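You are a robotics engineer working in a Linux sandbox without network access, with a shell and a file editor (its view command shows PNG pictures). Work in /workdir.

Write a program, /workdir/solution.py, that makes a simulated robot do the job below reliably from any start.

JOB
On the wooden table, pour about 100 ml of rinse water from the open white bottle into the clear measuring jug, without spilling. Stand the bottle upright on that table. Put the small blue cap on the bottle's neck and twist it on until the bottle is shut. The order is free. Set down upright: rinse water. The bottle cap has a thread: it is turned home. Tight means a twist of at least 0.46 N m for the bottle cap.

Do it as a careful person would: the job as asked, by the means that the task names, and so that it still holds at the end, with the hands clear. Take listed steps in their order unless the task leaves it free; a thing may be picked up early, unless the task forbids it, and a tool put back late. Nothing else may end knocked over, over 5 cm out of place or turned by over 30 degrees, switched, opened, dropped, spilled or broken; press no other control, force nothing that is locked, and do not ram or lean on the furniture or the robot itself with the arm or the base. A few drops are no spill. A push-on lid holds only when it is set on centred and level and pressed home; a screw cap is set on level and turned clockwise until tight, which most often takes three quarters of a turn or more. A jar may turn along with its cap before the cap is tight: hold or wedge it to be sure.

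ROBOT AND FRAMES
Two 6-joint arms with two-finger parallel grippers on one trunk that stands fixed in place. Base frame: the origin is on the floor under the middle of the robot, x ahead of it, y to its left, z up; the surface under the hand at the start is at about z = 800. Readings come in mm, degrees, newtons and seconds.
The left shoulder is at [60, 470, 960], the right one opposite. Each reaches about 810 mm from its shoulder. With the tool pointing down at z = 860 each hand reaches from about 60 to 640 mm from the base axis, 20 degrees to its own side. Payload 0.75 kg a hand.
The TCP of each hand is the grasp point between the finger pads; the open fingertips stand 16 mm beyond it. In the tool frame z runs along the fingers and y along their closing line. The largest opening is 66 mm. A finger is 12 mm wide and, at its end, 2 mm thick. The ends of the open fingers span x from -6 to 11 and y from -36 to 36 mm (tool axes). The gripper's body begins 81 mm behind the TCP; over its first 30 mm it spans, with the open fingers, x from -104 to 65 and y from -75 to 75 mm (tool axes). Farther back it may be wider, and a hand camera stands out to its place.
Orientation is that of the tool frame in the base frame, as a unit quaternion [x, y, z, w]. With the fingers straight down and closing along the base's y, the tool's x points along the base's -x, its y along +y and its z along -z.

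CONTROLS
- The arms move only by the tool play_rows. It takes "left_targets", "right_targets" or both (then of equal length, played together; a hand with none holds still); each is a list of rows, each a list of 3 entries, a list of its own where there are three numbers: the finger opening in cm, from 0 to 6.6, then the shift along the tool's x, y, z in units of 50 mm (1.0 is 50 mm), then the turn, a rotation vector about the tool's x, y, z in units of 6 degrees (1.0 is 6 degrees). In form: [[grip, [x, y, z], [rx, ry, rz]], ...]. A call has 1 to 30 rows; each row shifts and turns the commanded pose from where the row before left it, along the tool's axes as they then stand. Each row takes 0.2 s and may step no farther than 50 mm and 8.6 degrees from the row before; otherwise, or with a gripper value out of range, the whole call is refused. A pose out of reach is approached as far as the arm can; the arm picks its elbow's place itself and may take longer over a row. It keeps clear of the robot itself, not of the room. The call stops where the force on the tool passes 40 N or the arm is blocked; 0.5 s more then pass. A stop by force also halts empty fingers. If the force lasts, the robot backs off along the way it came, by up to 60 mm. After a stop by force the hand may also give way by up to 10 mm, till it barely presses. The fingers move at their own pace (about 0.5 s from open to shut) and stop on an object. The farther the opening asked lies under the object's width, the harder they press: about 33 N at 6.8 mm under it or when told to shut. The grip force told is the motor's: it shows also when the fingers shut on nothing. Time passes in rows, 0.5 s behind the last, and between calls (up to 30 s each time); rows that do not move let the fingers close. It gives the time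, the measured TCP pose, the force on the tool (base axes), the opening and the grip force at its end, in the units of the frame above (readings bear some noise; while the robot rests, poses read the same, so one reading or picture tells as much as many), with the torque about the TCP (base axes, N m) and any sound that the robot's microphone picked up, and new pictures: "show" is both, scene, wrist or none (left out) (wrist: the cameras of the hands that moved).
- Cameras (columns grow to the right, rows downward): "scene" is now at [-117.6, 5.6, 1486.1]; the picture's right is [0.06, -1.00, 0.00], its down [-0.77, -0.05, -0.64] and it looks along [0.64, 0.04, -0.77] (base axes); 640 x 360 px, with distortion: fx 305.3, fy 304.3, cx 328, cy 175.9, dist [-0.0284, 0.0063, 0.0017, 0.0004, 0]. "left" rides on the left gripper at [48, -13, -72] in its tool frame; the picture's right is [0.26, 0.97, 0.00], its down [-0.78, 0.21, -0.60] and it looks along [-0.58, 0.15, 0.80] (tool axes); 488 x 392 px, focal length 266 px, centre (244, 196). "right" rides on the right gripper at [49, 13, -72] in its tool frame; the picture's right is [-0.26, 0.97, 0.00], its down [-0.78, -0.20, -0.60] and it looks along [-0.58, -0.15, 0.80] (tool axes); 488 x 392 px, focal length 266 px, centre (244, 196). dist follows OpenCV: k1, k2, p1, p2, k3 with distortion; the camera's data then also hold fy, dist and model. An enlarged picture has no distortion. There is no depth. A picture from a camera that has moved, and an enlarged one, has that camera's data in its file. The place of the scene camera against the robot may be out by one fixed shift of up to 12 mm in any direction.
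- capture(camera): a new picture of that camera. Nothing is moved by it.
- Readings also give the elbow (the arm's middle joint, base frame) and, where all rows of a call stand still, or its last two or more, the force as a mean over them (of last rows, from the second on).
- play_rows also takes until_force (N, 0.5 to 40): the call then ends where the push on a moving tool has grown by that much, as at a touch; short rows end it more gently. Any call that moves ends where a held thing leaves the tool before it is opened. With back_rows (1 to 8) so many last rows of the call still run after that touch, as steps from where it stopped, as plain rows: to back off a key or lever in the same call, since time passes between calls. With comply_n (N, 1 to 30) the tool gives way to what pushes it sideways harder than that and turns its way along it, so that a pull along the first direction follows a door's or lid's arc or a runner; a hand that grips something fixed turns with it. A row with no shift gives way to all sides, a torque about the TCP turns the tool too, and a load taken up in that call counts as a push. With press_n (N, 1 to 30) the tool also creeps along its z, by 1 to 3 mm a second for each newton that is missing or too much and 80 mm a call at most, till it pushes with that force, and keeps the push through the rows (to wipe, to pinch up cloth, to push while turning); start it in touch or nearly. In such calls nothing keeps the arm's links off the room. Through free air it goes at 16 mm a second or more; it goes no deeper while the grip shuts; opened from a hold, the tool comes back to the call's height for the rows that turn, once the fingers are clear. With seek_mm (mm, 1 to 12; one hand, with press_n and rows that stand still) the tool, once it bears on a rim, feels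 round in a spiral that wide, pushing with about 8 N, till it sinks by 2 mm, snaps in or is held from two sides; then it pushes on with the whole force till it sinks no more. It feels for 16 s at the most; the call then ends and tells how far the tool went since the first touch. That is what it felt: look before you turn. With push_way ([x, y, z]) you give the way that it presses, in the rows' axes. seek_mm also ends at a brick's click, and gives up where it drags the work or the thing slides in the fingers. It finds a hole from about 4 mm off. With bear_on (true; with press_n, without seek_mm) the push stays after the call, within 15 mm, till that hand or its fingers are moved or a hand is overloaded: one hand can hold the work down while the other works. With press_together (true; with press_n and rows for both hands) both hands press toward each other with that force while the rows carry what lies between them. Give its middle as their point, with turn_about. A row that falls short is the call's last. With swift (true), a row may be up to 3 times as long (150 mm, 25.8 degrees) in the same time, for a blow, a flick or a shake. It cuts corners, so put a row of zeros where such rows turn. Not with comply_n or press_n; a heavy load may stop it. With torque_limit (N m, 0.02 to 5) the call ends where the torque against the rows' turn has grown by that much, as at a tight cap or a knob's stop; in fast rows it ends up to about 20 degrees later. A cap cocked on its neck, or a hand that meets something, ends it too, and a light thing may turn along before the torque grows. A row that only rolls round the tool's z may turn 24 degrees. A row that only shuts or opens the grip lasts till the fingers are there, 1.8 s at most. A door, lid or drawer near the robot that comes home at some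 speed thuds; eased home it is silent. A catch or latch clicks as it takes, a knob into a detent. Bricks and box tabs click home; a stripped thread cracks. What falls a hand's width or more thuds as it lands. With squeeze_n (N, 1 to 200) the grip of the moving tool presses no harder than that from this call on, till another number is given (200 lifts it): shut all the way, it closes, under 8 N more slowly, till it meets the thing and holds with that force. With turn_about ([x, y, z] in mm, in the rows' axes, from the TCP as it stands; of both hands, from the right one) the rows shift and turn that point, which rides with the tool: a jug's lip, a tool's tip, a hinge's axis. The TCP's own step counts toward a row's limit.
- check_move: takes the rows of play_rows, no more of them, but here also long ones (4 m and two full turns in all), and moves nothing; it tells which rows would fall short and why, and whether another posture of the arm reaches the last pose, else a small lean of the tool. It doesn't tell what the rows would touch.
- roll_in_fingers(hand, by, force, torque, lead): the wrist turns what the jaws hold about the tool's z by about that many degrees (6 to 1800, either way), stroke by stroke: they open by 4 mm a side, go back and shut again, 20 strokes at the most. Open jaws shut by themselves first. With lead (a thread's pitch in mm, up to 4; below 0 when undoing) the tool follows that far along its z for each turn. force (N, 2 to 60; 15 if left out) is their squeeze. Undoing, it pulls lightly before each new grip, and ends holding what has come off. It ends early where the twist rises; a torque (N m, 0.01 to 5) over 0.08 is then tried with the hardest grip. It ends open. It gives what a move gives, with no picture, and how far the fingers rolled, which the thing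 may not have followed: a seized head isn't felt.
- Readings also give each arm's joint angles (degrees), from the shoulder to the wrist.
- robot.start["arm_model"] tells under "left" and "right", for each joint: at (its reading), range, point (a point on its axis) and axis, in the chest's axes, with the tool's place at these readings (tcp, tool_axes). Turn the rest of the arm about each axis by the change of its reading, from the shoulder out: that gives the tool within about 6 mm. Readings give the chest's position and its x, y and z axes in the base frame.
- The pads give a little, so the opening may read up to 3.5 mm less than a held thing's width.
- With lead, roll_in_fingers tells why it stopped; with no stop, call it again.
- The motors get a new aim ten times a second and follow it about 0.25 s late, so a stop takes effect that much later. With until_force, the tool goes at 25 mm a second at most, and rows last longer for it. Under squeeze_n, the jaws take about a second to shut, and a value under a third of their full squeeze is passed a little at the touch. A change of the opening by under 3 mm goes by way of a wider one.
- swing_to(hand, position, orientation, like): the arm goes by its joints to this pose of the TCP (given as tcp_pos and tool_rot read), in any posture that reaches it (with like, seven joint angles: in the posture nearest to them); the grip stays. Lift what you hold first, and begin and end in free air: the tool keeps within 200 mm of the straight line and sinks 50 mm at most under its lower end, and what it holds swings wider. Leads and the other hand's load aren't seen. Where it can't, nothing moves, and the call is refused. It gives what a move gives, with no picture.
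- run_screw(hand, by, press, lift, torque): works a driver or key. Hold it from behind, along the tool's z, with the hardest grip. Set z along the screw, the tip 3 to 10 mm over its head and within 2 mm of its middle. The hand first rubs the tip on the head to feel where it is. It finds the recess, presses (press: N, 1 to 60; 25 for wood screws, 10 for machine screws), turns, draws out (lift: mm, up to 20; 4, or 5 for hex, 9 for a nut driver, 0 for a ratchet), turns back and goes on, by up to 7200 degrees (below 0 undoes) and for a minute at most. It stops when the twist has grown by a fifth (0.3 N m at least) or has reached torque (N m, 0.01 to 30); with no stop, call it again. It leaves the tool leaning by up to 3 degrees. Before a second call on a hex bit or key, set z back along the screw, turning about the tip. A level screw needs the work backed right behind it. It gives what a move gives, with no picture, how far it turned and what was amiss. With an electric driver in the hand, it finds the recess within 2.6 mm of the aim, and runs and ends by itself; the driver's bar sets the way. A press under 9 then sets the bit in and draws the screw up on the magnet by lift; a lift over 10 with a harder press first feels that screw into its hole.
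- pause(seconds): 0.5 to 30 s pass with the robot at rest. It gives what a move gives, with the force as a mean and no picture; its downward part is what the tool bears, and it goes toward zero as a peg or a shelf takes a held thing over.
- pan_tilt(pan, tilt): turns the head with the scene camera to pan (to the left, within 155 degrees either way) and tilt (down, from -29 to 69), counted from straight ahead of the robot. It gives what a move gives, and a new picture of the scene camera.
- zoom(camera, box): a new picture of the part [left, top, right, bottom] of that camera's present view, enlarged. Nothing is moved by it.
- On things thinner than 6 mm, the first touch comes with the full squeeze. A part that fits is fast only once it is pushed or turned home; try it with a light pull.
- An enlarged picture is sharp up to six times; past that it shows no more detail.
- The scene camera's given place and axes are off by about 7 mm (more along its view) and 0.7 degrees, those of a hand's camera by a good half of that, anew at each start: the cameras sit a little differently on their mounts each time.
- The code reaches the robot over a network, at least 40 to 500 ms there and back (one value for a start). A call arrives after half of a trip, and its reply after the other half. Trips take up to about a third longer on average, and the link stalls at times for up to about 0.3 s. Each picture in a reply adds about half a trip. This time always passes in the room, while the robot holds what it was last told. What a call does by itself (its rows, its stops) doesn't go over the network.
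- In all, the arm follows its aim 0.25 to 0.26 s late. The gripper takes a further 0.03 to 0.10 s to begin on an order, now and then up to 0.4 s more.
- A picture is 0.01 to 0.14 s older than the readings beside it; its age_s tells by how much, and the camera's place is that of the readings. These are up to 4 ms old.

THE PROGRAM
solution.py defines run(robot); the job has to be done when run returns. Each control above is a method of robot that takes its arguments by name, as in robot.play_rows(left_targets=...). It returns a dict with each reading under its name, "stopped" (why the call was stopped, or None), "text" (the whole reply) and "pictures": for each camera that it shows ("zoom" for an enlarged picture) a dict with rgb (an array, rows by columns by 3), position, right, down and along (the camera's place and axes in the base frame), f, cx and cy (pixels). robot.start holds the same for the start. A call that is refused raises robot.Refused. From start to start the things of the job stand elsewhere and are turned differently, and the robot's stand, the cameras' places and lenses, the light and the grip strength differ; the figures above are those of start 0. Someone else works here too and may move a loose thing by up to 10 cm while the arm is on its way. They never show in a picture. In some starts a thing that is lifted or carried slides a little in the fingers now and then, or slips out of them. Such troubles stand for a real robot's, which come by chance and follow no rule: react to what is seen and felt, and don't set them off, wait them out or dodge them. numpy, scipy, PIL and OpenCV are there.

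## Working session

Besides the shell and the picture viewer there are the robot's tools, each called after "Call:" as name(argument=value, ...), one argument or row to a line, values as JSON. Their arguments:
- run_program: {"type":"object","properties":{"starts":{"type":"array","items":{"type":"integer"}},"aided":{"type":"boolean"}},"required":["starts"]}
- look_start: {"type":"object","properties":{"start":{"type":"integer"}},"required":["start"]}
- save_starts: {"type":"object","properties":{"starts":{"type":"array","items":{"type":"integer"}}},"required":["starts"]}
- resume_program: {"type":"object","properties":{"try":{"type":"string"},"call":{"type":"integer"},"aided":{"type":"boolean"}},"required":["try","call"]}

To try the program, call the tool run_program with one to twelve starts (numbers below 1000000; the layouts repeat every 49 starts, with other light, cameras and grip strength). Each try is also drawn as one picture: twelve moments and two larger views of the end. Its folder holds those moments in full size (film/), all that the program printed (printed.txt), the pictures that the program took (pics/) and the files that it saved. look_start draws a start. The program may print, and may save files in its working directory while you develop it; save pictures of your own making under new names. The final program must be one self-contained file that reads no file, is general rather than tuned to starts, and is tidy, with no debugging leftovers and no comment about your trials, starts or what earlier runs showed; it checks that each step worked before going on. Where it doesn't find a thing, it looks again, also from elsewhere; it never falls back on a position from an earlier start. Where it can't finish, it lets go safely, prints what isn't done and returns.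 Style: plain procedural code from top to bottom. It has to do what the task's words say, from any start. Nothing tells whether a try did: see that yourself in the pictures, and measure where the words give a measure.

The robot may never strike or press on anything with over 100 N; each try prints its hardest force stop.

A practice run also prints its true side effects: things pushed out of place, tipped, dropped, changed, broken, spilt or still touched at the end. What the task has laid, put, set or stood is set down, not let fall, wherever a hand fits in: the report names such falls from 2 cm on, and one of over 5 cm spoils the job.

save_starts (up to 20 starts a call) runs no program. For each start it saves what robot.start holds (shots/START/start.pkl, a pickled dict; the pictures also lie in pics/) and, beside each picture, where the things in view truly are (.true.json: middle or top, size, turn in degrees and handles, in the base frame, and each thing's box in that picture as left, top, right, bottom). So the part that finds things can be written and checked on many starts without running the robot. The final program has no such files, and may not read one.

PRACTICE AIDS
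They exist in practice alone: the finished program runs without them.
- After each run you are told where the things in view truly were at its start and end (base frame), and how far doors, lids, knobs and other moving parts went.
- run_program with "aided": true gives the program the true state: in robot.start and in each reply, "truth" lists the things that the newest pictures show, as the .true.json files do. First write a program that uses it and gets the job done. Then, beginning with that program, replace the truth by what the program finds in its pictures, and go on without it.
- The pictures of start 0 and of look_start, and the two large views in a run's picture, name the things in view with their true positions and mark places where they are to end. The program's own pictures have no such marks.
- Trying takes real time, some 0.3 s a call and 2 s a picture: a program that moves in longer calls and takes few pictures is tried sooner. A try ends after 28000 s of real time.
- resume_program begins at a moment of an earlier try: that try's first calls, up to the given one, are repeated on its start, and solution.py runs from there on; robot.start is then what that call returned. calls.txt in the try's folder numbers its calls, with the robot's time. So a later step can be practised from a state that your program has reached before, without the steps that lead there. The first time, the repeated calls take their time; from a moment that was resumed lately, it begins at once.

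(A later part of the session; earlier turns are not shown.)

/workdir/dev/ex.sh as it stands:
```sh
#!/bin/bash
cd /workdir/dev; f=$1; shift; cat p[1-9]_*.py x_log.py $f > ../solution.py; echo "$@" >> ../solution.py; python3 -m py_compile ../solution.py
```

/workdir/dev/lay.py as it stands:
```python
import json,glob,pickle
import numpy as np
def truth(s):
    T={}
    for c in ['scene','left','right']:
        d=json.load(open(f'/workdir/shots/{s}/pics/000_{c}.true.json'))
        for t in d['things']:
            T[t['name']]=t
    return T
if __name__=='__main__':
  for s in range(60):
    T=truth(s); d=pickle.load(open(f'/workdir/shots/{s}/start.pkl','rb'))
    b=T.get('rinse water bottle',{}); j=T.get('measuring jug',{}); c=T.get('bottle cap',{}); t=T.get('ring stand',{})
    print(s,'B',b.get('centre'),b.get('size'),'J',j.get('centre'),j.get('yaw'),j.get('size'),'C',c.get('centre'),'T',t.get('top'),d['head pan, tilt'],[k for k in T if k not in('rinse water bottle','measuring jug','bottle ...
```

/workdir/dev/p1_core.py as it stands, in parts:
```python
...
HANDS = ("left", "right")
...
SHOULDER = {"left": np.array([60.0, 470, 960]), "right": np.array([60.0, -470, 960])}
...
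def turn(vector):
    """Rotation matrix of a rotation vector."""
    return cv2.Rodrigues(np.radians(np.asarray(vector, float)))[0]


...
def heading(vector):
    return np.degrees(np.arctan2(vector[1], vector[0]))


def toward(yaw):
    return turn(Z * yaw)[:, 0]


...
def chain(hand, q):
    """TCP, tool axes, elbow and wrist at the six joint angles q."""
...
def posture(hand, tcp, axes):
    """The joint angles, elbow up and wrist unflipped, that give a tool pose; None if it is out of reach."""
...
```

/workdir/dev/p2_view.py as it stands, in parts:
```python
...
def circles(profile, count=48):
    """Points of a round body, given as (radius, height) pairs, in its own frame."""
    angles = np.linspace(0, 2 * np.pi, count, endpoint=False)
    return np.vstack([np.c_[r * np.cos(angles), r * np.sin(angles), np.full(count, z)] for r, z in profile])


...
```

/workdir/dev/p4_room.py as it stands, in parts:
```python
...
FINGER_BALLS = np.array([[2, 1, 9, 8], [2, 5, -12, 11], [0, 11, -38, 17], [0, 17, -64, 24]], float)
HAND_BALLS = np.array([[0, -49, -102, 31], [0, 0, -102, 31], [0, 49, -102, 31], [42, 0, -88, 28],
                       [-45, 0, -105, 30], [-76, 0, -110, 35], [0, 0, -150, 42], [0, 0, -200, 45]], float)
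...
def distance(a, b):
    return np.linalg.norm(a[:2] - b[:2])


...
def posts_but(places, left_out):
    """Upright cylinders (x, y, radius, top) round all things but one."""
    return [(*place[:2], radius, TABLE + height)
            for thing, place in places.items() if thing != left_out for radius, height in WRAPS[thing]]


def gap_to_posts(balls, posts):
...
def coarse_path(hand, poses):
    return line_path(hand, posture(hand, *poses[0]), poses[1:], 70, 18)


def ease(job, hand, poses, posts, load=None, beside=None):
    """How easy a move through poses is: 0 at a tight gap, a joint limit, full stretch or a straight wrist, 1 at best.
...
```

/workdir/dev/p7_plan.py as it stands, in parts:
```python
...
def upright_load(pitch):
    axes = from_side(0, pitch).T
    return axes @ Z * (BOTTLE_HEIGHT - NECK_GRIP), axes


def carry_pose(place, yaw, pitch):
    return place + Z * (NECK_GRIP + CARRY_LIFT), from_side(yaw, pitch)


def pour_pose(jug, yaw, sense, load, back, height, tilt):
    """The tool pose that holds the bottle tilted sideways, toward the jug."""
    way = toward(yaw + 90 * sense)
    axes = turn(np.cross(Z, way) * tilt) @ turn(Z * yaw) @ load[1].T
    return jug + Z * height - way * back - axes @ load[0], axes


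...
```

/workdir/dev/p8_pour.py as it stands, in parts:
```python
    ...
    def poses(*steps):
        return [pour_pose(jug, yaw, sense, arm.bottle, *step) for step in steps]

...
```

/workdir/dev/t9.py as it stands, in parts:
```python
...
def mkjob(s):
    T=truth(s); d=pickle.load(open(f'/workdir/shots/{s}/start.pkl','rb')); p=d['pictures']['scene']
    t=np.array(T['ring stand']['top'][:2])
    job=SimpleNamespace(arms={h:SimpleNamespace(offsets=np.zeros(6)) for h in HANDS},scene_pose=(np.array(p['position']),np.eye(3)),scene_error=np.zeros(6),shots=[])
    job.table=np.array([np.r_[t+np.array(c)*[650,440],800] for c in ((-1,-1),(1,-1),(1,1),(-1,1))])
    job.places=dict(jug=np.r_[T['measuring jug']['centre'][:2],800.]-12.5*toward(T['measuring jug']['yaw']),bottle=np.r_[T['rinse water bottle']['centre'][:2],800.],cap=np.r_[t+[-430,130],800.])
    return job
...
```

View /workdir/dev/m.png

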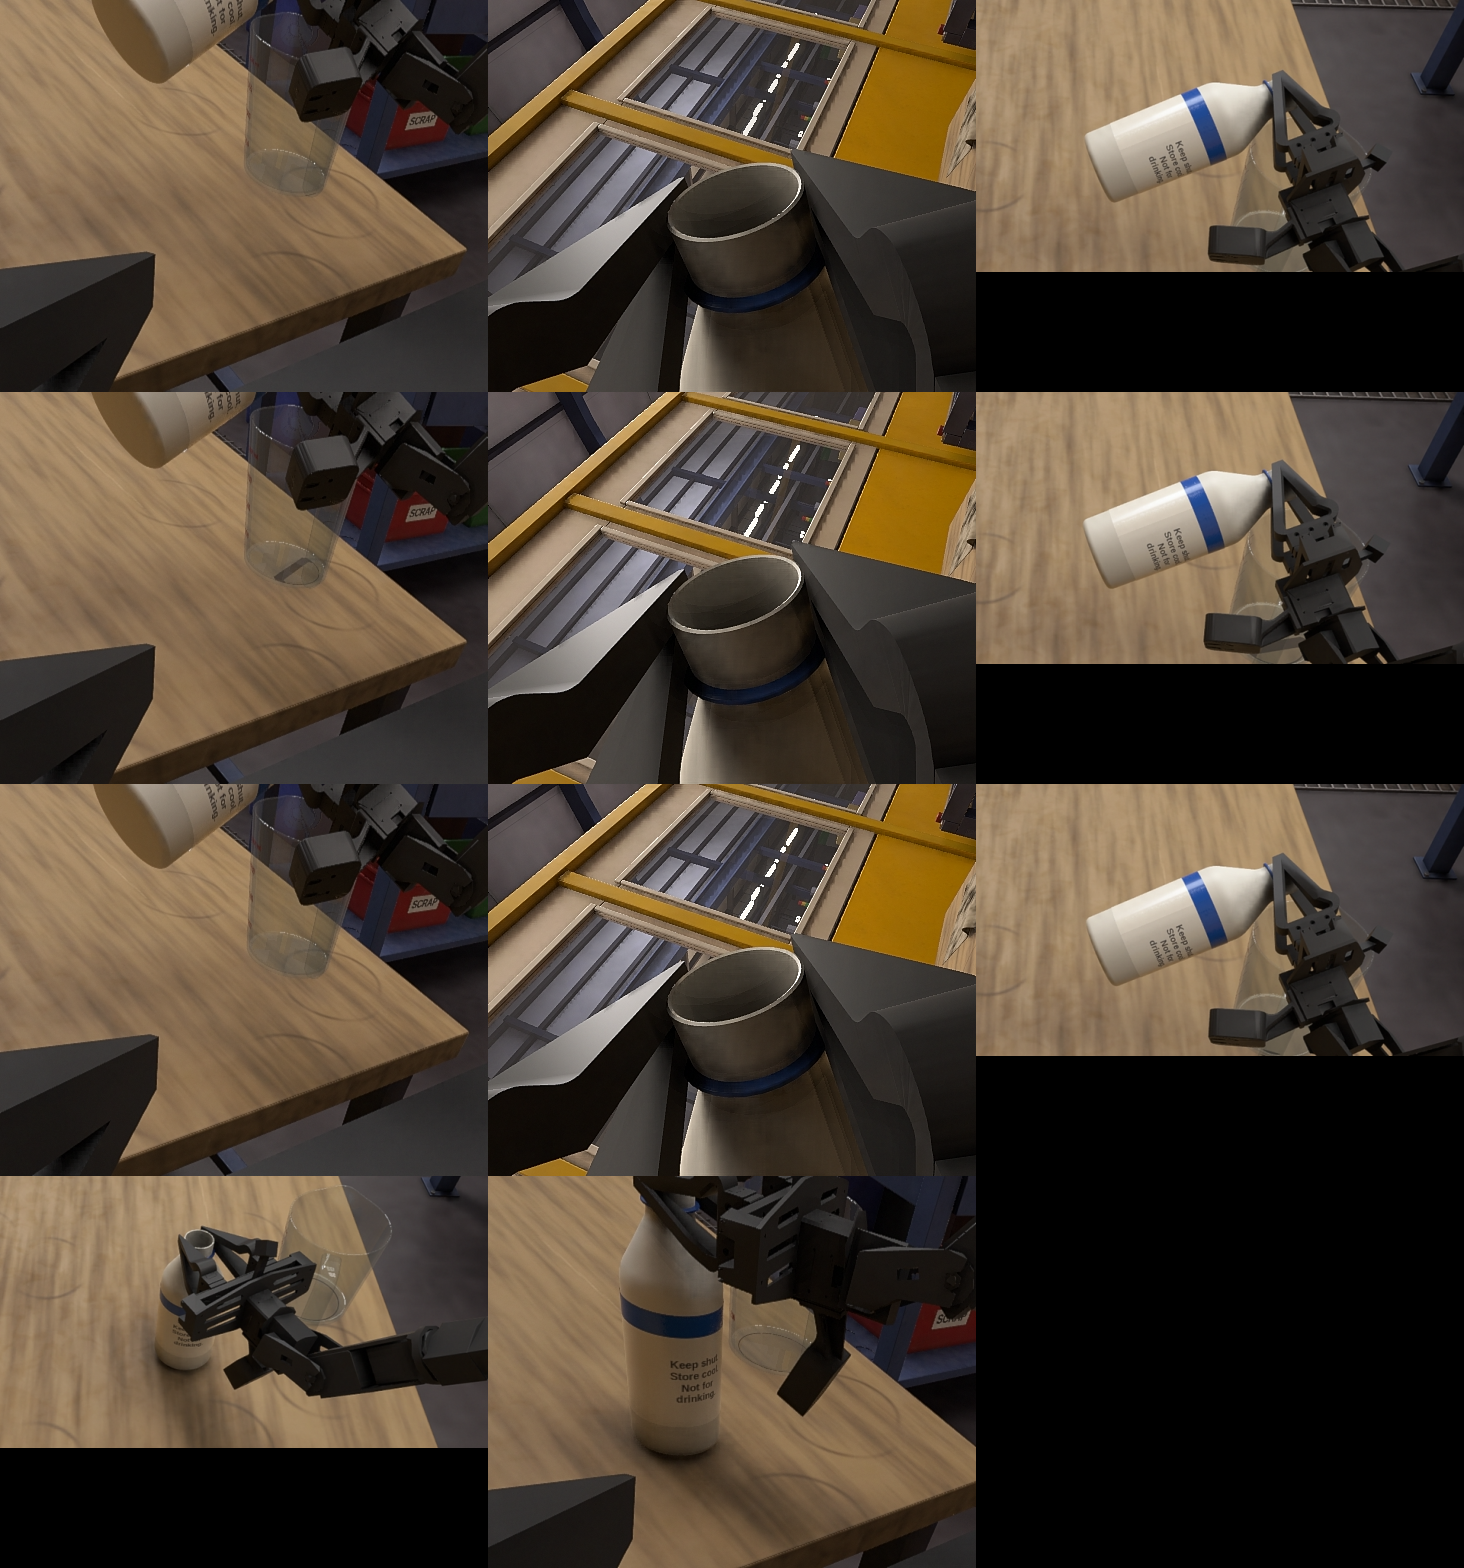

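```bash
cd /workdir/dev; cat > t32.py <<'E'
from v import *
jug=np.array([0,0,800.]); posts=posts_but({'jug':jug},'')
FB=circles([(36,-188),(36,-170),(36,-150),(36,-130),(36,-110),(36,-90),(36,-66),(34,-57),(25,-41),(16,-24),(16,0)],24)
def gaps(PHI,back,height,tilt,slide=0,pitch=0):
    load=upright_load(pitch); mouth=load[0]-load[1][:,2]*slide
    way=toward(90-PHI); a=turn(np.cross(Z,way)*tilt)@load[1].T
    tcp=jug+Z*height-way*back-a@mouth
    finger=FINGER_BALLS+[0,15,0,0]; tool=np.vstack([finger,finger*[1,-1,1,1],HAND_BALLS])
    b=np.c_[tcp+tool[:,:3]@a.T,tool[:,3]]
    bb=np.c_[tcp+(mouth+FB@load[1].T)@a.T,np.zeros(len(FB))]
    return gap_to_posts(b,posts),gap_to_posts(bb,posts)
for PHI in (0,20,25,30,35,40):
    print('PHI',PHI)
    for back,tilt in ((160,0),(140,25),(115,45),(75,57),(32,68),(24,76),(24,82),(24,88)):
        hs=np.arange(160,300)
        g=np.array([gaps(PHI,back,h,tilt) for h in hs])
        print('  ',back,tilt,'min h hand>=12',hs[np.argmax(np.minimum.accumulate(g[::-1,0])[::-1]>=12)],'bottle>=12',hs[np.argmax(np.minimum.accumulate(g[::-1,1])[::-1]>=12)])
E
python3 t32.py
```

```text
PHI 0
   160 0 min h hand>=12 160 bottle>=12 160
   140 25 min h hand>=12 170 bottle>=12 160
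   115 45 min h hand>=12 200 bottle>=12 160
   75 57 min h hand>=12 223 bottle>=12 205
   32 68 min h hand>=12 233 bottle>=12 216
   24 76 min h hand>=12 233 bottle>=12 208
   24 82 min h hand>=12 231 bottle>=12 202
   24 88 min h hand>=12 228 bottle>=12 194
PHI 20
   160 0 min h hand>=12 160 bottle>=12 160
   140 25 min h hand>=12 160 bottle>=12 160
   115 45 min h hand>=12 172 bottle>=12 160
   75 57 min h hand>=12 191 bottle>=12 205
   32 68 min h hand>=12 195 bottle>=12 215
   24 76 min h hand>=12 194 bottle>=12 208
   24 82 min h hand>=12 192 bottle>=12 202
   24 88 min h hand>=12 190 bottle>=12 194
PHI 25
   160 0 min h hand>=12 160 bottle>=12 160
   140 25 min h hand>=12 160 bottle>=12 160
   115 45 min h hand>=12 173 bottle>=12 160
   75 57 min h hand>=12 189 bottle>=12 205
   32 68 min h hand>=12 189 bottle>=12 215
   24 76 min h hand>=12 188 bottle>=12 208
   24 82 min h hand>=12 186 bottle>=12 202
   24 88 min h hand>=12 184 bottle>=12 194
PHI 30
   160 0 min h hand>=12 160 bottle>=12 160
   140 25 min h hand>=12 160 bottle>=12 160
   115 45 min h hand>=12 173 bottle>=12 160
   75 57 min h hand>=12 189 bottle>=12 205
   32 68 min h hand>=12 188 bottle>=12 216
   24 76 min h hand>=12 187 bottle>=12 208
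   24 82 min h hand>=12 186 bottle>=12 202
   24 88 min h hand>=12 184 bottle>=12 194
PHI 35
   160 0 min h hand>=12 160 bottle>=12 160
   140 25 min h hand>=12 160 bottle>=12 160
   115 45 min h hand>=12 173 bottle>=12 160
   75 57 min h hand>=12 189 bottle>=12 205
   32 68 min h hand>=12 188 bottle>=12 215
   24 76 min h hand>=12 187 bottle>=12 208
   24 82 min h hand>=12 186 bottle>=12 202
   24 88 min h hand>=12 184 bottle>=12 194
PHI 40
   160 0 min h hand>=12 160 bottle>=12 160
   140 25 min h hand>=12 160 bottle>=12 160
   115 45 min h hand>=12 172 bottle>=12 160
   75 57 min h hand>=12 189 bottle>=12 205
   32 68 min h hand>=12 188 bottle>=12 215
   24 76 min h hand>=12 187 bottle>=12 208
   24 82 min h hand>=12 185 bottle>=12 202
   24 88 min h hand>=12 184 bottle>=12 194
```

```bash
cd /workdir/dev; sed -i 's/W=\[(160,218,0),.*/W=[(160,218,0),(115,228,45),(32,228,68)]/' e22.py; ./ex.sh e22.py "D,H,PHI,YAW,TOP,HOLD,TILTS=0,181,30,5,218,2,[80.5,84]"
```

```text
(no output)
```

Call:
resume_program(
  try="030_start3",
  call=57,
)

```text
start 3: the program ran to its end; ended at 202 s after 28 calls; force stops 0; side effects: water bottle is still touched; picture: runs/035_start3/film.png
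truly, at the start (base frame, mm): rinse water bottle middle [418.0, -10.0, 894.0], turned 25.0 degrees; measuring jug middle [433.0, -254.0, 872.0], turned 154.0 degrees; ring stand top [900.0, 50.0, 800.0], turned -90.0 degrees; bottle cap middle [470.0, 180.0, 808.0], turned -90.0 degrees
truly, at the end (base frame, mm): rinse water bottle middle [357.0, -130.0, 926.0], turned 30.0 degrees; measuring jug middle [433.0, -254.0, 872.0], turned 154.0 degrees; ring stand top [900.0, 50.0, 800.0], turned -90.0 degrees; bottle cap middle [470.0, 180.0, 808.0], turned -90.0 degrees
  confirm bottle scene 0.93 [418.2  -9.5 800. ]
  confirm jug scene 0.99 [ 445.6 -261.4  800. ]
  confirm cap scene 0.92 [468.3 183.3 800. ]
  travel right [  71.   13.  100. -107.   54.  -62.] [10]
  settled right 0 [ 0.4  1.1 -0.1 -0.1 -0.4 -0.1] [-0.07 -0.53 -0.17 -0.06  0.01 -0.17]
  sight bottle right 0.98 [415.3 -11.7 993. ] [-2.9 -2.2  5. ]
  settled right 1 [ 0.4  0.6  0.6  0.1 -0.2 -0. ] [ 0.12 -0.51 -0.17  0.12  0.16 -0.13]
  sight bottle right 0.98 [415.4 -11.6 993.1] [0.1 0.1 0.1]
  settled right 4 [ 0.1  0.1 -0.7  0.3 -0.   0.2] [ 0.04 -0.71  0.13 -0.04 -0.19  0.23]
opening 28.7
mouth in hand [6.40719379 0.06082345 0.06185806]
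  in hand right 0.93 [ 0.5  0.8 -1.4  0.2 -0.2] slide 12.0 opening 28.7 195.5
ease -1.0
  in hand right 0.9 [ 0.4  0.3 -0.6  0.1 -0.1] slide 12.6 opening 28.7 201.7
Traceback (most recent call last):
  File "solution.py", line 1607, in run
    try: (globals().get('experiment') or main)(Counting(robot))
         ~~~~~~~~~~~~~~~~~~~~~~~~~~~~~~~~~~~~~^^^^^^^^^^^^^^^^^
  File "solution.py", line 1635, in experiment
    w=post_watcher(job,h,poses+[pose(24,top,85)]); print(w)
  File "solution.py", line 955, in post_watcher
    swept = np.vstack([arm_balls(hand, q, 32) for q in coarse_path(hand, poses)])
                                                       ~~~~~~~~~~~^^^^^^^^^^^^^
TypeError: 'NoneType' object is not iterable

cpu 6 wall 64 calls 28
```

```bash
cd /workdir/runs; for r in 030_start1 030_start3 030_start18 030_start24 030_start34; do echo == $r; grep -E "pour plan|^move|^stand|lift|STOPPED|tilted" $r/printed.txt | cut -c1-190 | head -14; done; cat ../dev/t9.py
```

```text
== 030_start1
pour plan 0.5366025231769138 right (0.5396998958693559, 66.09833934118518, 0) (0.8638260680386367, 62.654900441736046, 0, array([ 556.37904993, -130.00418004,  800.        ]), -1) 167.1
  lift [ 1.1 -1.  -2. ]
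  lift [0.6 0.2 0.1]
  lift [-0.2  1.2  4.9]
STOPPED right clock: 202.2
STOPPED right clock: 203.6
STOPPED right clock: 209.9
  tilted 79.5 79.05 [-21.6  11.5 230.3] 217.4
  tilted 83.36 82.9 [-22.5  11.1 234.2] 231.0
  tilted 85.21 84.17 [-23.6  12.2 241.8] 244.5
  tilted 85.31 84.86 [-24.5  12.5 237.6] 258.2
stand 0.954744205671156 (1.0, 89.8083770390424, 0, array([380.,  80., 800.]))
== 030_start3
pour plan 0.9938152963293583 right (1.0, 22.2186520427749, 0) (1.0, 18.507829840389835, 0, array([ 392.91052032, -109.87515446,  800.        ]), -1) 171.0
  lift [-0.7 -0.9 13.6]
  lift [-1.5  0.4 28.9]
  tilted 79.5 79.36 [ -7.9  25.4 231.7] 222.4
  tilted 83.18 83.08 [ -7.6  23.7 232.9] 235.9
  tilted 82.11 81.75 [ -7.2  23.6 232.2] 249.4
  tilted 83.17 83.07 [ -7.6  22.2 231.9] 263.2
  tilted 83.83 83.26 [ -6.5  24.6 232.3] 276.9
stand 0.997832421335579 (1.0, 19.80837703904239, 0, array([380.,  80., 800.]))
STOPPED left clock: 404.3
== 030_start18
pour plan 0.5375462759939714 right (0.5417190742080553, 27.051717754321054, 0) (1.0, 22.429988434358563, 0, array([512.05132341,   3.89543295, 800.        ]), -1) 226.0
  lift [ 0.6  0.3 -0.5]
STOPPED right clock: 257.5
  lift [1.1 0.2 0.3]
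STOPPED right clock: 259.0
  lift [ 0.5  0.3 -0.3]
STOPPED right clock: 260.9
STOPPED right clock: 274.9
pour plan 0.9899009299936199 right (1.0, 16.37054643053049, 0) (1.0, 22.429988434358563, 0, array([512.05132341,   3.89543295, 800.        ]), -1) 298.0
  lift [-0.3 -0.3  9.6]
  lift [-1.1  0.9 42.9]
pour plan 0.990416410867859 right (1.0, 16.679834955073964, 0) (1.0, 22.429988434358563, 0, array([512.05132341,   3.89543295, 800.        ]), -1) 344.9
  lift [-1.1  0.3 10.1]
STOPPED right clock: 377.7
== 030_start24
pour plan 0.0 left None None 180.9
move 0.769902078589157 left (0.7808396978280122, 1.9192669218381404, 15) (0.7747758180847584, -1.8550425353019833, 15, array([540.,  40., 800.]))
  lift [3.5 8.3 4.1]
  lift [ 4.6  7.  12. ]
  lift [ 4.5  6.3 12.5]
pour plan 0.7139246383946501 right (0.7243272014713554, 26.447887794529443, 0) (1.0, 17.83087350410308, 0, array([506.90667039, -55.88567482, 800.        ]), -1) 281.4
  lift [0.7 0.1 0.6]
STOPPED right clock: 314.7
  lift [1.2 0.6 6.1]
STOPPED right clock: 316.2
  lift [-1.1  0.4  2.8]
STOPPED right clock: 318.1
STOPPED right clock: 334.2
pour plan 0.9919595104241201 right (1.0, 12.993274406969242, 0) (1.0, 17.817568152497138, 0, array([506.84204248, -56.07430159, 800.        ]), -1) 358.2
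== 030_start34
pour plan 0.7908187571438873 left (1.0, 4.59569601101432, 0) (0.794116046783395, 2.1044054852554055, 0, array([682.22471245, 297.39209173, 800.        ]), -1) 171.2
  lift [-0.9 -0.2 16.6]
  lift [-1.7  0.8 28. ]
  tilted 79.5 78.89 [ -1.   24.1 231.5] 223.5
  tilted 82.69 82.12 [ -1.1  25.5 233.3] 237.4
  tilted 83.12 82.19 [ -2.9  25.9 243.4] 251.9
  tilted 83.62 83.01 [ -0.1  25.4 228.7] 266.1
stand 0.7215352968446183 (0.7261402056828452, 5.909380449199141, 0, array([380., 160., 800.]))
move 0.771326090780381 left (1.0, 28.343682812395006, 0) (0.7746010437776565, 25.80692945510237, 0, array([420., 120., 800.]))
  lift [ 0.5 -0.4 19.3]
  lift [-1.3  1.2 29.5]
from v import *
from lay import truth
import pickle
def mkjob(s):
    T=truth(s); d=pickle.load(open(f'/workdir/shots/{s}/start.pkl','rb')); p=d['pictures']['scene']
    t=np.array(T['ring stand']['top'][:2])
    job=SimpleNamespace(arms={h:SimpleNamespace(offsets=np.zeros(6)) for h in HANDS},scene_pose=(np.array(p['position']),np.eye(3)),scene_error=np.zeros(6),shots=[])
    job.table=np.array([np.r_[t+np.array(c)*[650,440],800] for c in ((-1,-1),(1,-1),(1,1),(-1,1))])
    job.places=dict(jug=np.r_[T['measuring jug']['centre'][:2],800.]-12.5*toward(T['measuring jug']['yaw']),bottle=np.r_[T['rinse water bottle']['centre'][:2],800.],cap=np.r_[t+[-430,130],800.])
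    return job
def f(g): return None if g is None else (round(float(g[0]),2),)+tuple(np.round(x).astype(int).tolist() for x in g[1:])
if __name__=='__main__':
  for s in map(int,sys.argv[1:]) if len(sys.argv)>1 else range(49):
    try: job=mkjob(s)
    except KeyError as e: print(s,'missing',e); continue
    t0=time.process_time()
    print(s,{k:v[:2].round().tolist() for k,v in job.places.items()})
    for n in range(3):
        ways={hand:pours(job,hand) for hand in HANDS}
        def plan_from(place):
            return easiest(best_carry(job, hand, side_grips(job, hand, place) if ways[hand] else [], place, ways[hand]) for hand in HANDS)
        score,hand,grip,end=plan_from(job.places['bottle'])
        print('   pour',round(score,2),hand,f(grip),f(end),round(time.process_time()-t0,1),flush=True)
        if score>0: break
        grips = {hand: side_grips(job, hand, job.places["bottle"]) for hand in HANDS}
        sc,h,g,e = plan_move(job, {hand: grips[hand] for hand in HANDS if grips[hand]}, lambda place: plan_from(place)[0])
        print('   move',round(sc,2),h,f(g),f(e),round(time.process_time()-t0,1),flush=True)
        if sc<=0: break
        job.places['bottle']=e[3]
    if score<=0: print('   FAIL'); continue
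    job.places['bottle']=end[3]
    sc,_,_,e=plan_move(job,{hand:[(1.0,*end[1:3])]},lambda place: capping_merit(job,place))
    print('   stand',round(sc,2),f(e),round(time.process_time()-t0,1),flush=True)
    if sc>0: job.places['bottle']=e[3]
    print('   capreach',[round(cap_grips(job,h,{'cap':job.places['cap']},0)[0][0],2) for h in HANDS])
    score, hold, grip, capper = easiest((*plan_capping(job, hand, job.places["bottle"]), hand) for hand in HANDS)
    print('   cap',round(score,2),f(hold),f(grip),capper,round(time.process_time()-t0,1),flush=True)
```

```bash
cd /workdir/dev; cat > t33.py <<'E'
from v import *
import t9
def show(name,hand,pose,load):
    q=posture(hand,*pose); tcp,axes,el,wr=chain(hand,q); com=tcp+axes@(load[0]-load[1][:,2]*120)
    r=[distance(p,SHOULDER[hand]) for p in (el,wr,tcp,com)]
    print(name,np.round(r),round(np.dot(r,[.843,.796,.37,.45])),q.round())
def lift(name,hand,place,yaw,pitch=0): show(name,hand,carry_pose(place,yaw,pitch),upright_load(pitch))
P=lambda s:t9.mkjob(s).places
lift('1 fail/marg','right',P(1)['bottle'],66.1)
lift('1 end','right',np.array([556,-130,800.]),62.7)
show('1 pour','right',pour_pose(P(1)['jug'],62.65,-1,upright_load(0),24,232,84),upright_load(0))
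lift('3 ok','right',P(3)['bottle'],22.2)
lift('18 fail','right',P(18)['bottle'],27)
lift('18 ok (10 first)','right',np.array([512,4,800.]),16.4)
lift('24 left marginal 12','left',P(24)['bottle'],1.9,15)
lift('24 right fail','right',np.array([540,40,800.]),26.4)
lift('24 ok','right',np.array([507,-56,800.]),13)
lift('34 ok','left',P(34)['bottle'],4.6)
lift('34 end','left',np.array([682,297,800.]),2.1)
show('34 pour','left',pour_pose(P(34)['jug'],2.1,-1,upright_load(0),24,232,84),upright_load(0))
lift('2 ok','right',P(2)['bottle'],10)
for s in range(49):
    try: p=P(s)
    except KeyError: continue
    print(s,'bottle',[round(distance(p['bottle'],SHOULDER[h])) for h in HANDS],'jug',[round(distance(p['jug'],SHOULDER[h])) for h in HANDS],'b-j',round(distance(p['bottle'],p['jug'])),'b-c',round(distance(p['bottle'],p['cap'])))
E
python3 t33.py
```

```text
1 fail/marg [270. 551. 735. 735.] 1269 [ 39.  50.  60. 124.  33.  51.]
1 end [202. 436. 601. 601.] 1011 [ 22.  30.  99. 126.  54.  39.]
1 pour [242. 519. 663. 606.] 1136 [ 12.  41.  72. 107.  54. 146.]
3 ok [194. 422. 583. 583.] 977 [  66.   28.  103. -124.   57.  -39.]
18 fail [272. 555. 738. 738.] 1276 [  54.   51.   58. -123.   33.  -53.]
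18 ok (10 first) [235. 492. 655. 655.] 1127 [  58.   39.   82. -120.   50.  -48.]
24 left marginal 12 [248. 535. 693. 693.] 1203 [ 38.  43.  64. -87.  39. -82.]
24 right fail [250. 518. 700. 700.] 1197 [  54.   43.   73. -130.   38.  -43.]
24 ok [209. 447. 609. 609.] 1032 [  56.   32.   96. -123.   54.  -41.]
34 ok [192. 417. 600. 600.] 986 [  24.   27.  104. -140.   49.  -29.]
34 end [216. 459. 646. 646.] 1077 [  23.   34.   92. -141.   43.  -31.]
34 pour [245. 522. 693. 653.] 1172 [  35.   42.   70. -117.   42. -140.]
2 ok [235. 493. 593. 593.] 1077 [  79.   39.   82. -101.   72.  -57.]
0 bottle [592, 648] jug [908, 728] b-j 319 b-c 150
1 bottle [652, 735] jug [928, 689] b-j 296 b-c 154
2 bottle [510, 593] jug [709, 482] b-j 205 b-c 289
3 bottle [599, 583] jug [824, 438] b-j 251 b-c 197
4 bottle [639, 592] jug [807, 666] b-j 182 b-c 214
5 bottle [356, 701] jug [596, 497] b-j 257 b-c 188
6 bottle [750, 704] jug [859, 534] b-j 217 b-c 235
7 bottle [648, 760] jug [801, 654] b-j 199 b-c 146
8 bottle [650, 613] jug [842, 513] b-j 215 b-c 209
9 bottle [571, 658] jug [714, 507] b-j 192 b-c 124
10 bottle [706, 572] jug [880, 479] b-j 200 b-c 272
11 bottle [630, 723] jug [865, 612] b-j 273 b-c 116
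12 bottle [757, 716] jug [762, 540] b-j 177 b-c 296
13 bottle [650, 614] jug [770, 465] b-j 182 b-c 254
14 bottle [616, 727] jug [923, 672] b-j 326 b-c 154
15 bottle [507, 733] jug [673, 489] b-j 269 b-c 135
16 bottle [592, 644] jug [938, 583] b-j 355 b-c 146
17 bottle [470, 621] jug [740, 451] b-j 281 b-c 235
18 bottle [641, 738] jug [798, 608] b-j 213 b-c 109
19 bottle [498, 599] jug [831, 396] b-j 350 b-c 216
20 bottle [615, 699] jug [740, 565] b-j 181 b-c 132
21 bottle [656, 756] jug [732, 540] b-j 230 b-c 195
22 bottle [529, 713] jug [722, 670] b-j 196 b-c 156
23 bottle [634, 772] jug [738, 639] b-j 176 b-c 132
24 bottle [693, 867] jug [836, 558] b-j 370 b-c 205
25 bottle [636, 863] jug [654, 587] b-j 278 b-c 118
26 bottle [452, 679] jug [710, 479] b-j 287 b-c 113
27 bottle [707, 511] jug [905, 605] b-j 213 b-c 358
28 bottle [647, 861] jug [963, 720] b-j 402 b-c 164
29 bottle [637, 605] jug [789, 532] b-j 165 b-c 226
30 bottle [612, 808] jug [868, 720] b-j 294 b-c 83
31 bottle [683, 646] jug [962, 651] b-j 283 b-c 256
32 bottle [656, 790] jug [797, 621] b-j 236 b-c 255
33 bottle [760, 517] jug [906, 639] b-j 180 b-c 348
34 bottle [600, 974] jug [712, 877] b-j 181 b-c 229
35 bottle [741, 710] jug [831, 430] b-j 299 b-c 249
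36 bottle [653, 724] jug [888, 716] b-j 241 b-c 269
37 bottle [601, 756] jug [823, 565] b-j 302 b-c 141
38 bottle [605, 522] jug [849, 473] b-j 244 b-c 275
39 bottle [608, 568] jug [841, 442] b-j 251 b-c 213
40 bottle [541, 589] jug [718, 392] b-j 225 b-c 223
41 bottle [719, 810] jug [714, 497] b-j 313 b-c 210
42 bottle [657, 869] jug [876, 571] b-j 412 b-c 126
43 bottle [528, 658] jug [683, 526] b-j 184 b-c 223
44 bottle [363, 677] jug [721, 455] b-j 364 b-c 150
45 bottle [689, 841] jug [822, 529] b-j 361 b-c 147
46 bottle [635, 845] jug [712, 487] b-j 366 b-c 228
47 bottle [725, 624] jug [696, 416] b-j 218 b-c 280
48 bottle [686, 723] jug [797, 638] b-j 150 b-c 153
```

```bash
cd /workdir/dev; cat > t34.py <<'E'
from v import *
import t9
def proxy(hand,q,load):
    tcp,axes,el,wr=chain(hand,q); com=tcp+axes@(load[0]-load[1][:,2]*120)
    r=[distance(p,SHOULDER[hand]) for p in (el,wr,tcp,com)]
    return np.dot(r,[.843,.796,.37,.45])
W=((160,218,0),(115,228,45),(32,228,68),(24,218,76),(24,218,88))
load=upright_load(0)
for s in (0,28,36,1,14,34,7):
    job=t9.mkjob(s); jug=job.places['jug']; hand=min(HANDS,key=lambda h:distance(jug,SHOULDER[h]))
    for PHI in (0,15,20,30):
        res=[]
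        for yaw in heading(jug-SHOULDER[hand])+np.arange(-90,91,5):
            for sense in (1,-1):
                way=toward(yaw+(90-PHI)*sense); poses=[]
                for back,height,tilt in W:
                    a=turn(np.cross(Z,way)*tilt)@turn(Z*yaw)@load[1].T; poses.append((jug+Z*height-way*back-a@load[0],a))
                e=ease(job,hand,poses,[])
                if e>0:
                    path=coarse_path(hand,poses); res.append((round(max(proxy(hand,q,load) for q in path)),round(e,2),round(yaw-heading(jug-SHOULDER[hand])),sense))
        print(s,round(distance(jug,SHOULDER[hand])),PHI,sorted(res)[:4])
E
python3 t34.py; cut -c1-200 ../runs/031_start18/printed.txt | tail -42
```

```text
0 728 0 [(1208, 0.85, -25, 1), (1208, 0.85, 25, -1), (1209, 0.48, -20, 1), (1209, 0.48, 20, -1)]
0 728 15 []
0 728 20 []
0 728 30 [(1231, 0.2, -15, -1), (1231, 0.2, 15, 1), (1266, 0.39, -20, -1), (1266, 0.39, 20, 1)]
28 720 0 [(1191, 0.44, -20, 1), (1191, 0.44, 20, -1), (1191, 0.89, -25, 1), (1191, 0.89, 25, -1)]
28 720 15 []
28 720 20 []
28 720 30 [(1212, 0.16, -15, -1), (1212, 0.16, 15, 1), (1250, 0.32, -20, -1), (1250, 0.32, 20, 1)]
36 716 0 [(1183, 0.42, -20, 1), (1183, 0.42, 20, -1), (1183, 0.91, -25, 1), (1183, 0.91, 25, -1)]
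36 716 15 []
36 716 20 []
36 716 30 [(1203, 0.14, -15, -1), (1203, 0.14, 15, 1), (1242, 0.29, -20, -1), (1242, 0.29, 20, 1)]
1 689 0 [(1125, 0.84, -25, 1), (1125, 0.84, 25, -1), (1126, 0.29, -20, 1), (1126, 0.29, 20, -1)]
1 689 15 [(1124, 0.16, -20, 1), (1124, 0.16, 20, -1), (1131, 0.07, -25, 1), (1131, 0.07, 25, -1)]
1 689 20 []
1 689 30 [(1189, 0.09, -20, -1), (1189, 0.09, 20, 1), (1234, 0.19, -25, -1), (1234, 0.19, 25, 1)]
14 672 0 [(1090, 0.23, -20, 1), (1090, 0.23, 20, -1), (1090, 0.76, -25, 1), (1090, 0.76, 25, -1)]
14 672 15 [(1087, 0.28, -20, 1), (1087, 0.28, 20, -1), (1094, 0.26, -25, 1), (1094, 0.26, 25, -1)]
14 672 20 [(1301, 0.18, -30, -1), (1301, 0.18, 30, 1)]
14 672 30 [(1201, 0.1, -25, -1), (1201, 0.1, 25, 1), (1248, 0.16, -30, -1), (1248, 0.16, 30, 1)]
34 712 0 [(1174, 0.92, -25, 1), (1174, 0.92, 25, -1), (1175, 0.4, -20, 1), (1175, 0.4, 20, -1)]
34 712 15 []
34 712 20 []
34 712 30 [(1194, 0.12, -15, -1), (1194, 0.12, 15, 1), (1235, 0.26, -20, -1), (1235, 0.26, 20, 1)]
7 654 0 [(1051, 0.16, -20, 1), (1051, 0.16, 20, -1), (1051, 0.69, -25, 1), (1051, 0.69, 25, -1)]
7 654 15 [(1046, 0.23, -20, 1), (1046, 0.23, 20, -1), (1054, 0.44, -25, 1), (1054, 0.44, 25, -1)]
7 654 20 [(1054, 0.01, -20, 1), (1054, 0.01, 20, -1), (1264, 0.18, -30, -1), (1264, 0.18, 30, 1)]
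7 654 30 [(1166, 0.0, -25, -1), (1166, 0.0, 25, 1), (1212, 0.07, -30, -1), (1212, 0.07, 30, 1)]
left_elbow: [46.0, 469.2, 1265.0]
right_tcp_pos: [569.0, 59.3, 971.7]
right_tool_rot: [0.696, 0.143, 0.684, -0.167]
right_contact_force: [2.3, 4.0, -0.6]
right_ft_torque: [0.06, 0.01, -0.15]
right_opening: 29.6
right_grasp_force: 28.7
right_joint angles: [53.5, 53.4, 0.0, 59.8, -125.7, 35.5, -46.2]
right_elbow: [224.9, -247.8, 1089.5]
right joints allow a turn about the tool's z of: [220.0, -130.0]
chest position: [0.3, 0.1, 960.0]
chest axes: [[1.0, 0.0, -0.0001], [0.0, 1.0, 0.0], [0.0001, 0.0, 1.0]]
head pan, tilt: [3.0, 47.1]
stops so far: 8, the hardest at 40 N
stopped in row 3 (right hand): the force on the tool passed its limit at 40 N (the readings are from after the stop); the commanded pose is now the measured one
14 aim [ 0.09 -1.13  1.66 -0.4  -0.02  1.21] got [ 0.1 -1.   1.6 -0.5  0.   1.3] z 971.7 F [2.3, 4.0, -0.6] [0.06, 0.01, -0.15] stopped in row 3 (right hand): the force on the tool passed its limit at
STOPPED right clock: 266.3
left_tcp_pos: [374.0, 477.6, 1185.0]
left_tool_rot: [-0.021, 0.993, 0.014, 0.119]
left_contact_force: [0.2, 0.4, 0.1]
left_ft_torque: [-0.01, 0.05, 0.0]
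left_opening: 65.8
left_grasp_force: 0.0
left_joint angles: [-0.3, -13.2, 0.0, 81.0, -1.8, 98.7, 1.5]
left_elbow: [46.0, 469.2, 1265.0]
right_tcp_pos: [568.1, 58.9, 971.2]
right_tool_rot: [0.696, 0.143, 0.683, -0.167]
right_contact_force: [1.8, 3.5, 0.1]
right_ft_torque: [0.04, 0.1, -0.11]
right_opening: 29.6
right_grasp_force: 28.8
right_joint angles: [53.5, 53.1, 0.0, 60.3, -126.1, 35.5, -45.8]
right_elbow: [225.2, -247.9, 1093.7]
right joints allow a turn about the tool's z of: [220.0, -130.0]
chest position: [0.3, 0.1, 960.0]
chest axes: [[1.0, 0.0, -0.0001], [0.0, 1.0, 0.0], [0.0001, 0.0, 1.0]]
head pan, tilt: [3.0, 47.1]
stops so far: 9, the hardest at 40 N
stopped in row 3 (right hand): the force on the tool passed its limit at 40 N (the readings are from after the stop); the commanded pose is now the measured one
15 aim [ 0.14 -1.31  2.07 -0.53  0.08  1.44] got [ 0.1 -1.3  2.1 -0.9  0.   1.7] z 971.2 F [1.8, 3.5, 0.1] [0.04, 0.1, -0.11] stopped in row 3 (right hand): the force on the tool passed its limit at 4
pause aim [ 0.14 -1.31  2.07 -0.53  0.08  1.44] got [ 0.1 -1.3  2.2 -1.1  0.   1.8] z 971.1 F [0.7, 1.2, 0.5] [0.01, 0.17, 0.02] None []
cpu 1 wall 280 calls 17
```

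```bash
cd /workdir/dev; cat > t34.py <<'E'
from v import *
import t9
def proxy(hand,q,load):
    tcp,axes,el,wr=chain(hand,q); com=tcp+axes@(load[0]-load[1][:,2]*120)
    r=[distance(p,SHOULDER[hand]) for p in (el,wr,tcp,com)]
    return np.dot(r,[.843,.796,.37,.45]),r[1]+r[3]
W=((160,218,0,0),(115,240,45,.2),(32,230,68,1),(20,220,76,1),(20,220,88,1))
load=upright_load(0)
for s in (0,28,36,1,14,34,7,11,24,3,40,19):
    job=t9.mkjob(s); jug=job.places['jug']; hand=min(HANDS,key=lambda h:distance(jug,SHOULDER[h]))
    for PHI in (0,15,22,30):
        res=[]
        for yaw in heading(jug-SHOULDER[hand])+np.arange(-90,91,5):
            for sense in (1,):
                way=toward(yaw+90*sense); poses=[]
                for back,height,tilt,sh in W:
                    a=turn(np.cross(Z,way)*tilt)@turn(Z*(yaw+PHI*sh*sense))@load[1].T; poses.append((jug+Z*height-way*back-a@load[0],a))
                e=ease(job,hand,poses,[])
                if e>0:
                    path=coarse_path(hand,poses); res.append((*np.round(max(proxy(hand,q,load) for q in path)).astype(int).tolist(),round(e,2),round(yaw-heading(jug-SHOULDER[hand]))))
        print(s,round(distance(jug,SHOULDER[hand])),PHI,sorted(res)[:5],len(res))
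E
python3 t34.py
```

```text
0 728 0 [(1211, 1216, 0.8, -25), (1211, 1222, 0.48, -20), (1214, 1211, 0.9, -30), (1220, 1209, 0.8, -35), (1229, 1209, 0.61, -40)] 10
0 728 15 [(1352, 1363, 0.11, 10)] 1
0 728 22 [(1278, 1297, 0.0, 0), (1314, 1330, 0.17, 5), (1352, 1363, 0.11, 10)] 3
0 728 30 [(1278, 1297, 0.32, 0), (1314, 1330, 0.21, 5)] 2
28 720 0 [(1193, 1206, 0.44, -20), (1194, 1199, 0.84, -25), (1197, 1195, 0.99, -30), (1203, 1193, 0.89, -35), (1211, 1193, 0.72, -40)] 9
28 720 15 [(1335, 1347, 0.15, 10)] 1
28 720 22 [(1297, 1314, 0.12, 5), (1335, 1347, 0.27, 10)] 2
28 720 30 [(1261, 1281, 0.3, 0), (1297, 1314, 0.46, 5), (1335, 1347, 0.07, 10)] 3
36 716 0 [(1186, 1192, 0.85, -25), (1186, 1198, 0.42, -20), (1189, 1188, 1.0, -30), (1195, 1186, 0.94, -35), (1203, 1186, 0.77, -40)] 9
36 716 15 [(1327, 1340, 0.15, 10)] 1
36 716 22 [(1290, 1307, 0.1, 5), (1327, 1340, 0.33, 10)] 2
36 716 30 [(1254, 1274, 0.3, 0), (1290, 1307, 0.54, 5), (1327, 1340, 0.21, 10)] 3
1 689 0 [(1128, 1138, 0.84, -25), (1128, 1145, 0.29, -20), (1132, 1134, 1.0, -30), (1138, 1132, 1.0, -35), (1146, 1132, 1.0, -40)] 12
1 689 15 [(1120, 1142, 0.33, -25), (1120, 1149, 0.09, -20), (1123, 1137, 0.21, -30), (1129, 1134, 0.11, -35), (1137, 1133, 0.02, -40)] 7
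1 689 22 [(1272, 1288, 0.22, 10), (1310, 1322, 0.4, 15)] 2
1 689 30 [(1199, 1222, 0.27, 0), (1235, 1255, 0.4, 5), (1272, 1288, 0.58, 10), (1310, 1322, 0.4, 15)] 4
14 672 0 [(1092, 1112, 0.23, -20), (1093, 1105, 0.76, -25), (1096, 1101, 1.0, -30), (1102, 1099, 1.0, -35), (1111, 1099, 1.0, -40)] 14
14 672 15 [(1083, 1109, 0.36, -25), (1083, 1116, 0.14, -20), (1086, 1104, 0.42, -30), (1092, 1101, 0.3, -35), (1100, 1100, 0.21, -40)] 10
14 672 22 [(1238, 1256, 0.19, 10), (1276, 1290, 0.45, 15), (1315, 1324, 0.3, 20)] 3
14 672 30 [(1165, 1190, 0.17, 0), (1201, 1222, 0.3, 5), (1238, 1256, 0.49, 10), (1276, 1290, 0.62, 15), (1315, 1324, 0.3, 20)] 5
34 712 0 [(1177, 1191, 0.4, -20), (1178, 1184, 0.87, -25), (1181, 1180, 1.0, -30), (1187, 1178, 0.98, -35), (1195, 1178, 0.82, -40)] 10
34 712 15 [(1172, 1196, 0.03, -20), (1319, 1333, 0.15, 10)] 2
34 712 22 [(1282, 1299, 0.07, 5), (1319, 1333, 0.31, 10)] 2
34 712 30 [(1246, 1267, 0.3, 0), (1282, 1299, 0.55, 5), (1319, 1333, 0.33, 10)] 3
7 654 0 [(1053, 1075, 0.16, -20), (1054, 1069, 0.69, -25), (1058, 1065, 1.0, -30), (1064, 1063, 1.0, -35), (1072, 1063, 1.0, -40)] 16
7 654 15 [(1042, 1073, 0.4, -25), (1042, 1080, 0.16, -20), (1045, 1068, 0.63, -30), (1051, 1065, 0.5, -35), (1060, 1064, 0.39, -40)] 14
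7 654 22 [(1201, 1221, 0.17, 10), (1239, 1255, 0.43, 15), (1278, 1289, 0.55, 20), (1316, 1323, 0.2, 25)] 4
7 654 30 [(1128, 1154, 0.07, 0), (1164, 1187, 0.22, 5), (1201, 1221, 0.41, 10), (1239, 1255, 0.63, 15), (1278, 1289, 0.55, 20)] 6
11 612 0 [(966, 994, 0.02, -20), (967, 988, 0.55, -25), (970, 984, 1.0, -30), (977, 982, 1.0, -35), (986, 982, 1.0, -40)] 20
11 612 15 [(951, 991, 0.5, -25), (951, 999, 0.02, -20), (954, 986, 0.71, -30), (961, 984, 0.85, -35), (969, 983, 0.73, -40)] 20
11 612 22 [(952, 998, 0.14, -25), (955, 992, 0.19, -30), (960, 989, 0.17, -35), (969, 987, 0.15, -40), (979, 988, 0.14, -45)] 16
11 612 30 [(1082, 1109, 0.08, 5), (1119, 1143, 0.3, 10), (1157, 1177, 0.53, 15), (1196, 1211, 0.77, 20), (1234, 1245, 0.75, 25)] 7
24 558 0 [(850, 880, 0.37, -25), (855, 876, 0.89, -30), (862, 875, 1.0, -35), (871, 876, 1.0, -40), (883, 878, 1.0, -45)] 23
24 558 15 [(829, 884, 0.37, -25), (833, 879, 0.82, -30), (840, 876, 1.0, -35), (849, 876, 1.0, -40), (861, 878, 0.98, -45)] 24
24 558 22 [(828, 890, 0.22, -25), (831, 884, 0.46, -30), (838, 881, 0.56, -35), (846, 880, 0.52, -40), (857, 881, 0.5, -45)] 23
24 558 30 [(884, 892, 0.03, -55), (899, 897, 0.09, -60), (916, 904, 0.15, -65), (935, 913, 0.19, -70), (955, 923, 0.22, -75)] 16
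3 438 0 [(599, 645, 0.53, -30), (609, 644, 0.89, -35), (621, 646, 0.88, -40), (635, 650, 0.91, -45), (651, 655, 0.99, -50)] 29
3 438 15 [(562, 647, 0.53, -30), (572, 645, 0.89, -35), (584, 646, 0.88, -40), (599, 648, 0.91, -45), (615, 653, 0.99, -50)] 29
3 438 22 [(556, 652, 0.53, -30), (565, 650, 0.86, -35), (576, 649, 0.88, -40), (590, 651, 0.91, -45), (606, 654, 0.98, -50)] 29
3 438 30 [(564, 657, 0.17, -35), (573, 655, 0.28, -40), (585, 655, 0.38, -45), (599, 657, 0.47, -50), (615, 661, 0.56, -55)] 27
40 392 0 [(499, 557, 0.31, -30), (510, 557, 0.46, -35), (524, 560, 0.44, -40), (540, 564, 0.48, -45), (557, 570, 0.57, -50)] 32
40 392 15 [(469, 558, 0.46, -35), (477, 539, 0.31, -30), (480, 560, 0.44, -40), (497, 562, 0.48, -45), (515, 567, 0.57, -50)] 32
40 392 22 [(477, 562, 0.44, -40), (484, 533, 0.46, -35), (485, 564, 0.48, -45), (492, 540, 0.31, -30), (503, 568, 0.57, -50)] 32
40 392 30 [(483, 568, 0.46, -45), (490, 568, 0.34, -40), (494, 571, 0.57, -50), (497, 535, 0.21, -35), (511, 574, 0.68, -55)] 30
19 396 0 [(506, 564, 0.33, -30), (517, 564, 0.49, -35), (531, 566, 0.48, -40), (547, 570, 0.51, -45), (564, 576, 0.6, -50)] 32
19 396 15 [(474, 565, 0.49, -35), (479, 546, 0.33, -30), (488, 566, 0.48, -40), (504, 569, 0.51, -45), (523, 573, 0.6, -50)] 32
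19 396 22 [(480, 569, 0.48, -40), (487, 569, 0.49, -35), (493, 571, 0.51, -45), (494, 546, 0.33, -30), (511, 574, 0.6, -50)] 32
19 396 30 [(487, 575, 0.45, -45), (493, 574, 0.34, -40), (500, 575, 0.21, -35), (502, 577, 0.57, -50), (519, 581, 0.67, -55)] 30
```

```bash
cd /workdir/runs; for r in 030_start1 030_start2 030_start3 030_start18 030_start24 030_start34; do echo == $r $(grep calibrated $r/printed.txt | head -1); grep -E "sight|  neck" $r/printed.txt | grep -v " 0.0 " | awk '{print $2,$3,$5,$6,$7,$8}' | cut -c1-50 | uniq | awk 'NR%3==0' | head -12 | paste -sd'|'; done
```

```text
== 030_start1 calibrated 0.18 [ 0.32 -0.54 -0.5 -2.96 -10.56 8.18] [-1.47 0.21 -0.62 3.18 0.96 1.97] [ 0.18 0.07 0.03 0.09 -1.86 -2.52]
bottle right [571.8 63.5 986.1] [-0.2|bottle right [387.5 86.2 985.9] [-0.1|bottle right [387.4 86.3 986.1] [-0.2|bottle right [389.2 86. 986.1] [|bottle right [389.8 86.6 986. ]|bottle right [392.6 86.7 986. ]|bottle right [393.7 87.1 986.2] [-0.|bottle right [394.5 88.3 986.1] [|bottle right [395.6 88.9 986.3] [|bottle right [397. 89.4 986.1] [|bottle right [396.5 89.5 986.1] [-0.
== 030_start2 calibrated 0.19 [ 0.63 -0.12 -0.67 14.63 -1.39 -1.73] [-0.19 0.36 -0.37 -0.15 -2.38 0.22] [ 1.19 0.48 -0.63 -2.62 -3. 6.27]
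bottle right [356.9 51.4 984. ]|bottle right [386.9 17.8 984.2] [-0.2|bottle right [389. 14.2 984. ]|bottle right [425. 11. 984.5] [-0.3|bottle right [397.8 10.6 984.4] [-0.|bottle right [413.7 75.9 984.2] [|bottle right [397.4 12.8 984.4] [-0.1|bottle right [384.7 75.1 984.2] [-0.1|bottle right [383.6 77.9 984. ]|bottle right [383.6 78.8 983.9] [-0.2|bottle right [383.2 80.7 983.8] [-0.1|bottle right [383.9 81.6 984. ]
== 030_start3 calibrated 0.22 [ 0.03 -0.91 -0.32 2.58 -0.51 12.01] [ 0.74 0.13 -0.28 -2.91 1.69 -1.5 ] [ 2.65 0.27 -0.24 -7.33 0.46 -2.59]
bottle right [415.2 -11.5 992.8] [-0.1|bottle right [385.8 76.8 994.4] [0.3|cap left [465.3 181.6 801.9] [-0.6|1.0 [389.2 990.6] cap-neck [-1.3 -0.9
== 030_start18 calibrated 0.17 [-0.53 -0.02 -0.62 -5.72 3.63 0.01] [-1.09 0.09 -0.41 2.52 1.24 -1.73] [ 0.77 0.07 -0.07 -1.99 -0.39 -0.04]
cap left [570.9 179.7 799.4] [0.1|bottle right [563.1 70.9 987.5] [-0.1|bottle right [510.9 3.6 987.4] [|bottle right [507.5 5.5 987.2] [|bottle right [505.8 0.3 987.6] [|bottle right [513.4 5.5 987.5] [-0.3|bottle right [512.8 7.8 987.6] [-0.1|bottle right [514.9 4.2 987.7] [-0.2|bottle right [515.5 6.5 988.6] [-0.3|bottle right [512.8 5. 987.8] [-0.|bottle right [515.1 8.9 987.7] [-0.|bottle right [514.5 1.9 987.4] [-0.2
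== 030_start24 calibrated 0.26 [-0.22 0.15 0.55 -2.27 -2.62 13.37] [-2.76 -0.62 0.15 7.88 -1.21 0.73] [-0.1 0.07 -0.06 -0.84 -0.8 2.39]
bottle left [676. 139.7 988.9] [-0.4|bottle right [546.2 43.5 988.1] [-0.2|bottle right [512.5 -45.2 988.3] [0.1|bottle right [508.5 -55.5 988. ]|bottle right [388.5 75.5 988.1] [-0.|bottle right [388.5 75.3 988.2] [-0.2|bottle right [388. 75.6 988.1] [-0.2|bottle right [388. 75.5 988.3] [0.1|bottle right [388. 75.7 988.3] [-0.1|bottle right [388.1 75.9 988.1] [-0.3|bottle right [388.1 75.9 988.4] [-0.6|bottle right [388.6 76.1 988.2] [-0.1
== 030_start34 calibrated 0.19 [ 0.22 -0.32 1.04 -13.54 2.92 5.14] [-0.67 0.09 -0.2 2.71 -0.32 0.02] [-0.98 -0.03 -0.09 1.97 1.31 -2.91]
bottle left [640.1 309. 987.9] [-0.1|bottle left [482.5 207.3 987.2] [-0.|bottle right [421.5 123.4 989.8] [-0.3|bottle right [421.1 123.7 989.7] [-0.1|bottle right [420.4 123.6 989.5] [-0.6|bottle right [420.2 123.9 989.5] [-0.|bottle right [419.8 123.9 989.6] [-0.3|bottle right [420.2 124.4 989.7] [-0.1|bottle right [419.9 125. 990. ]|bottle right [418.9 125.8 989.9] [-0.2|bottle right [418.8 125.4 989.5] [-0.2
```

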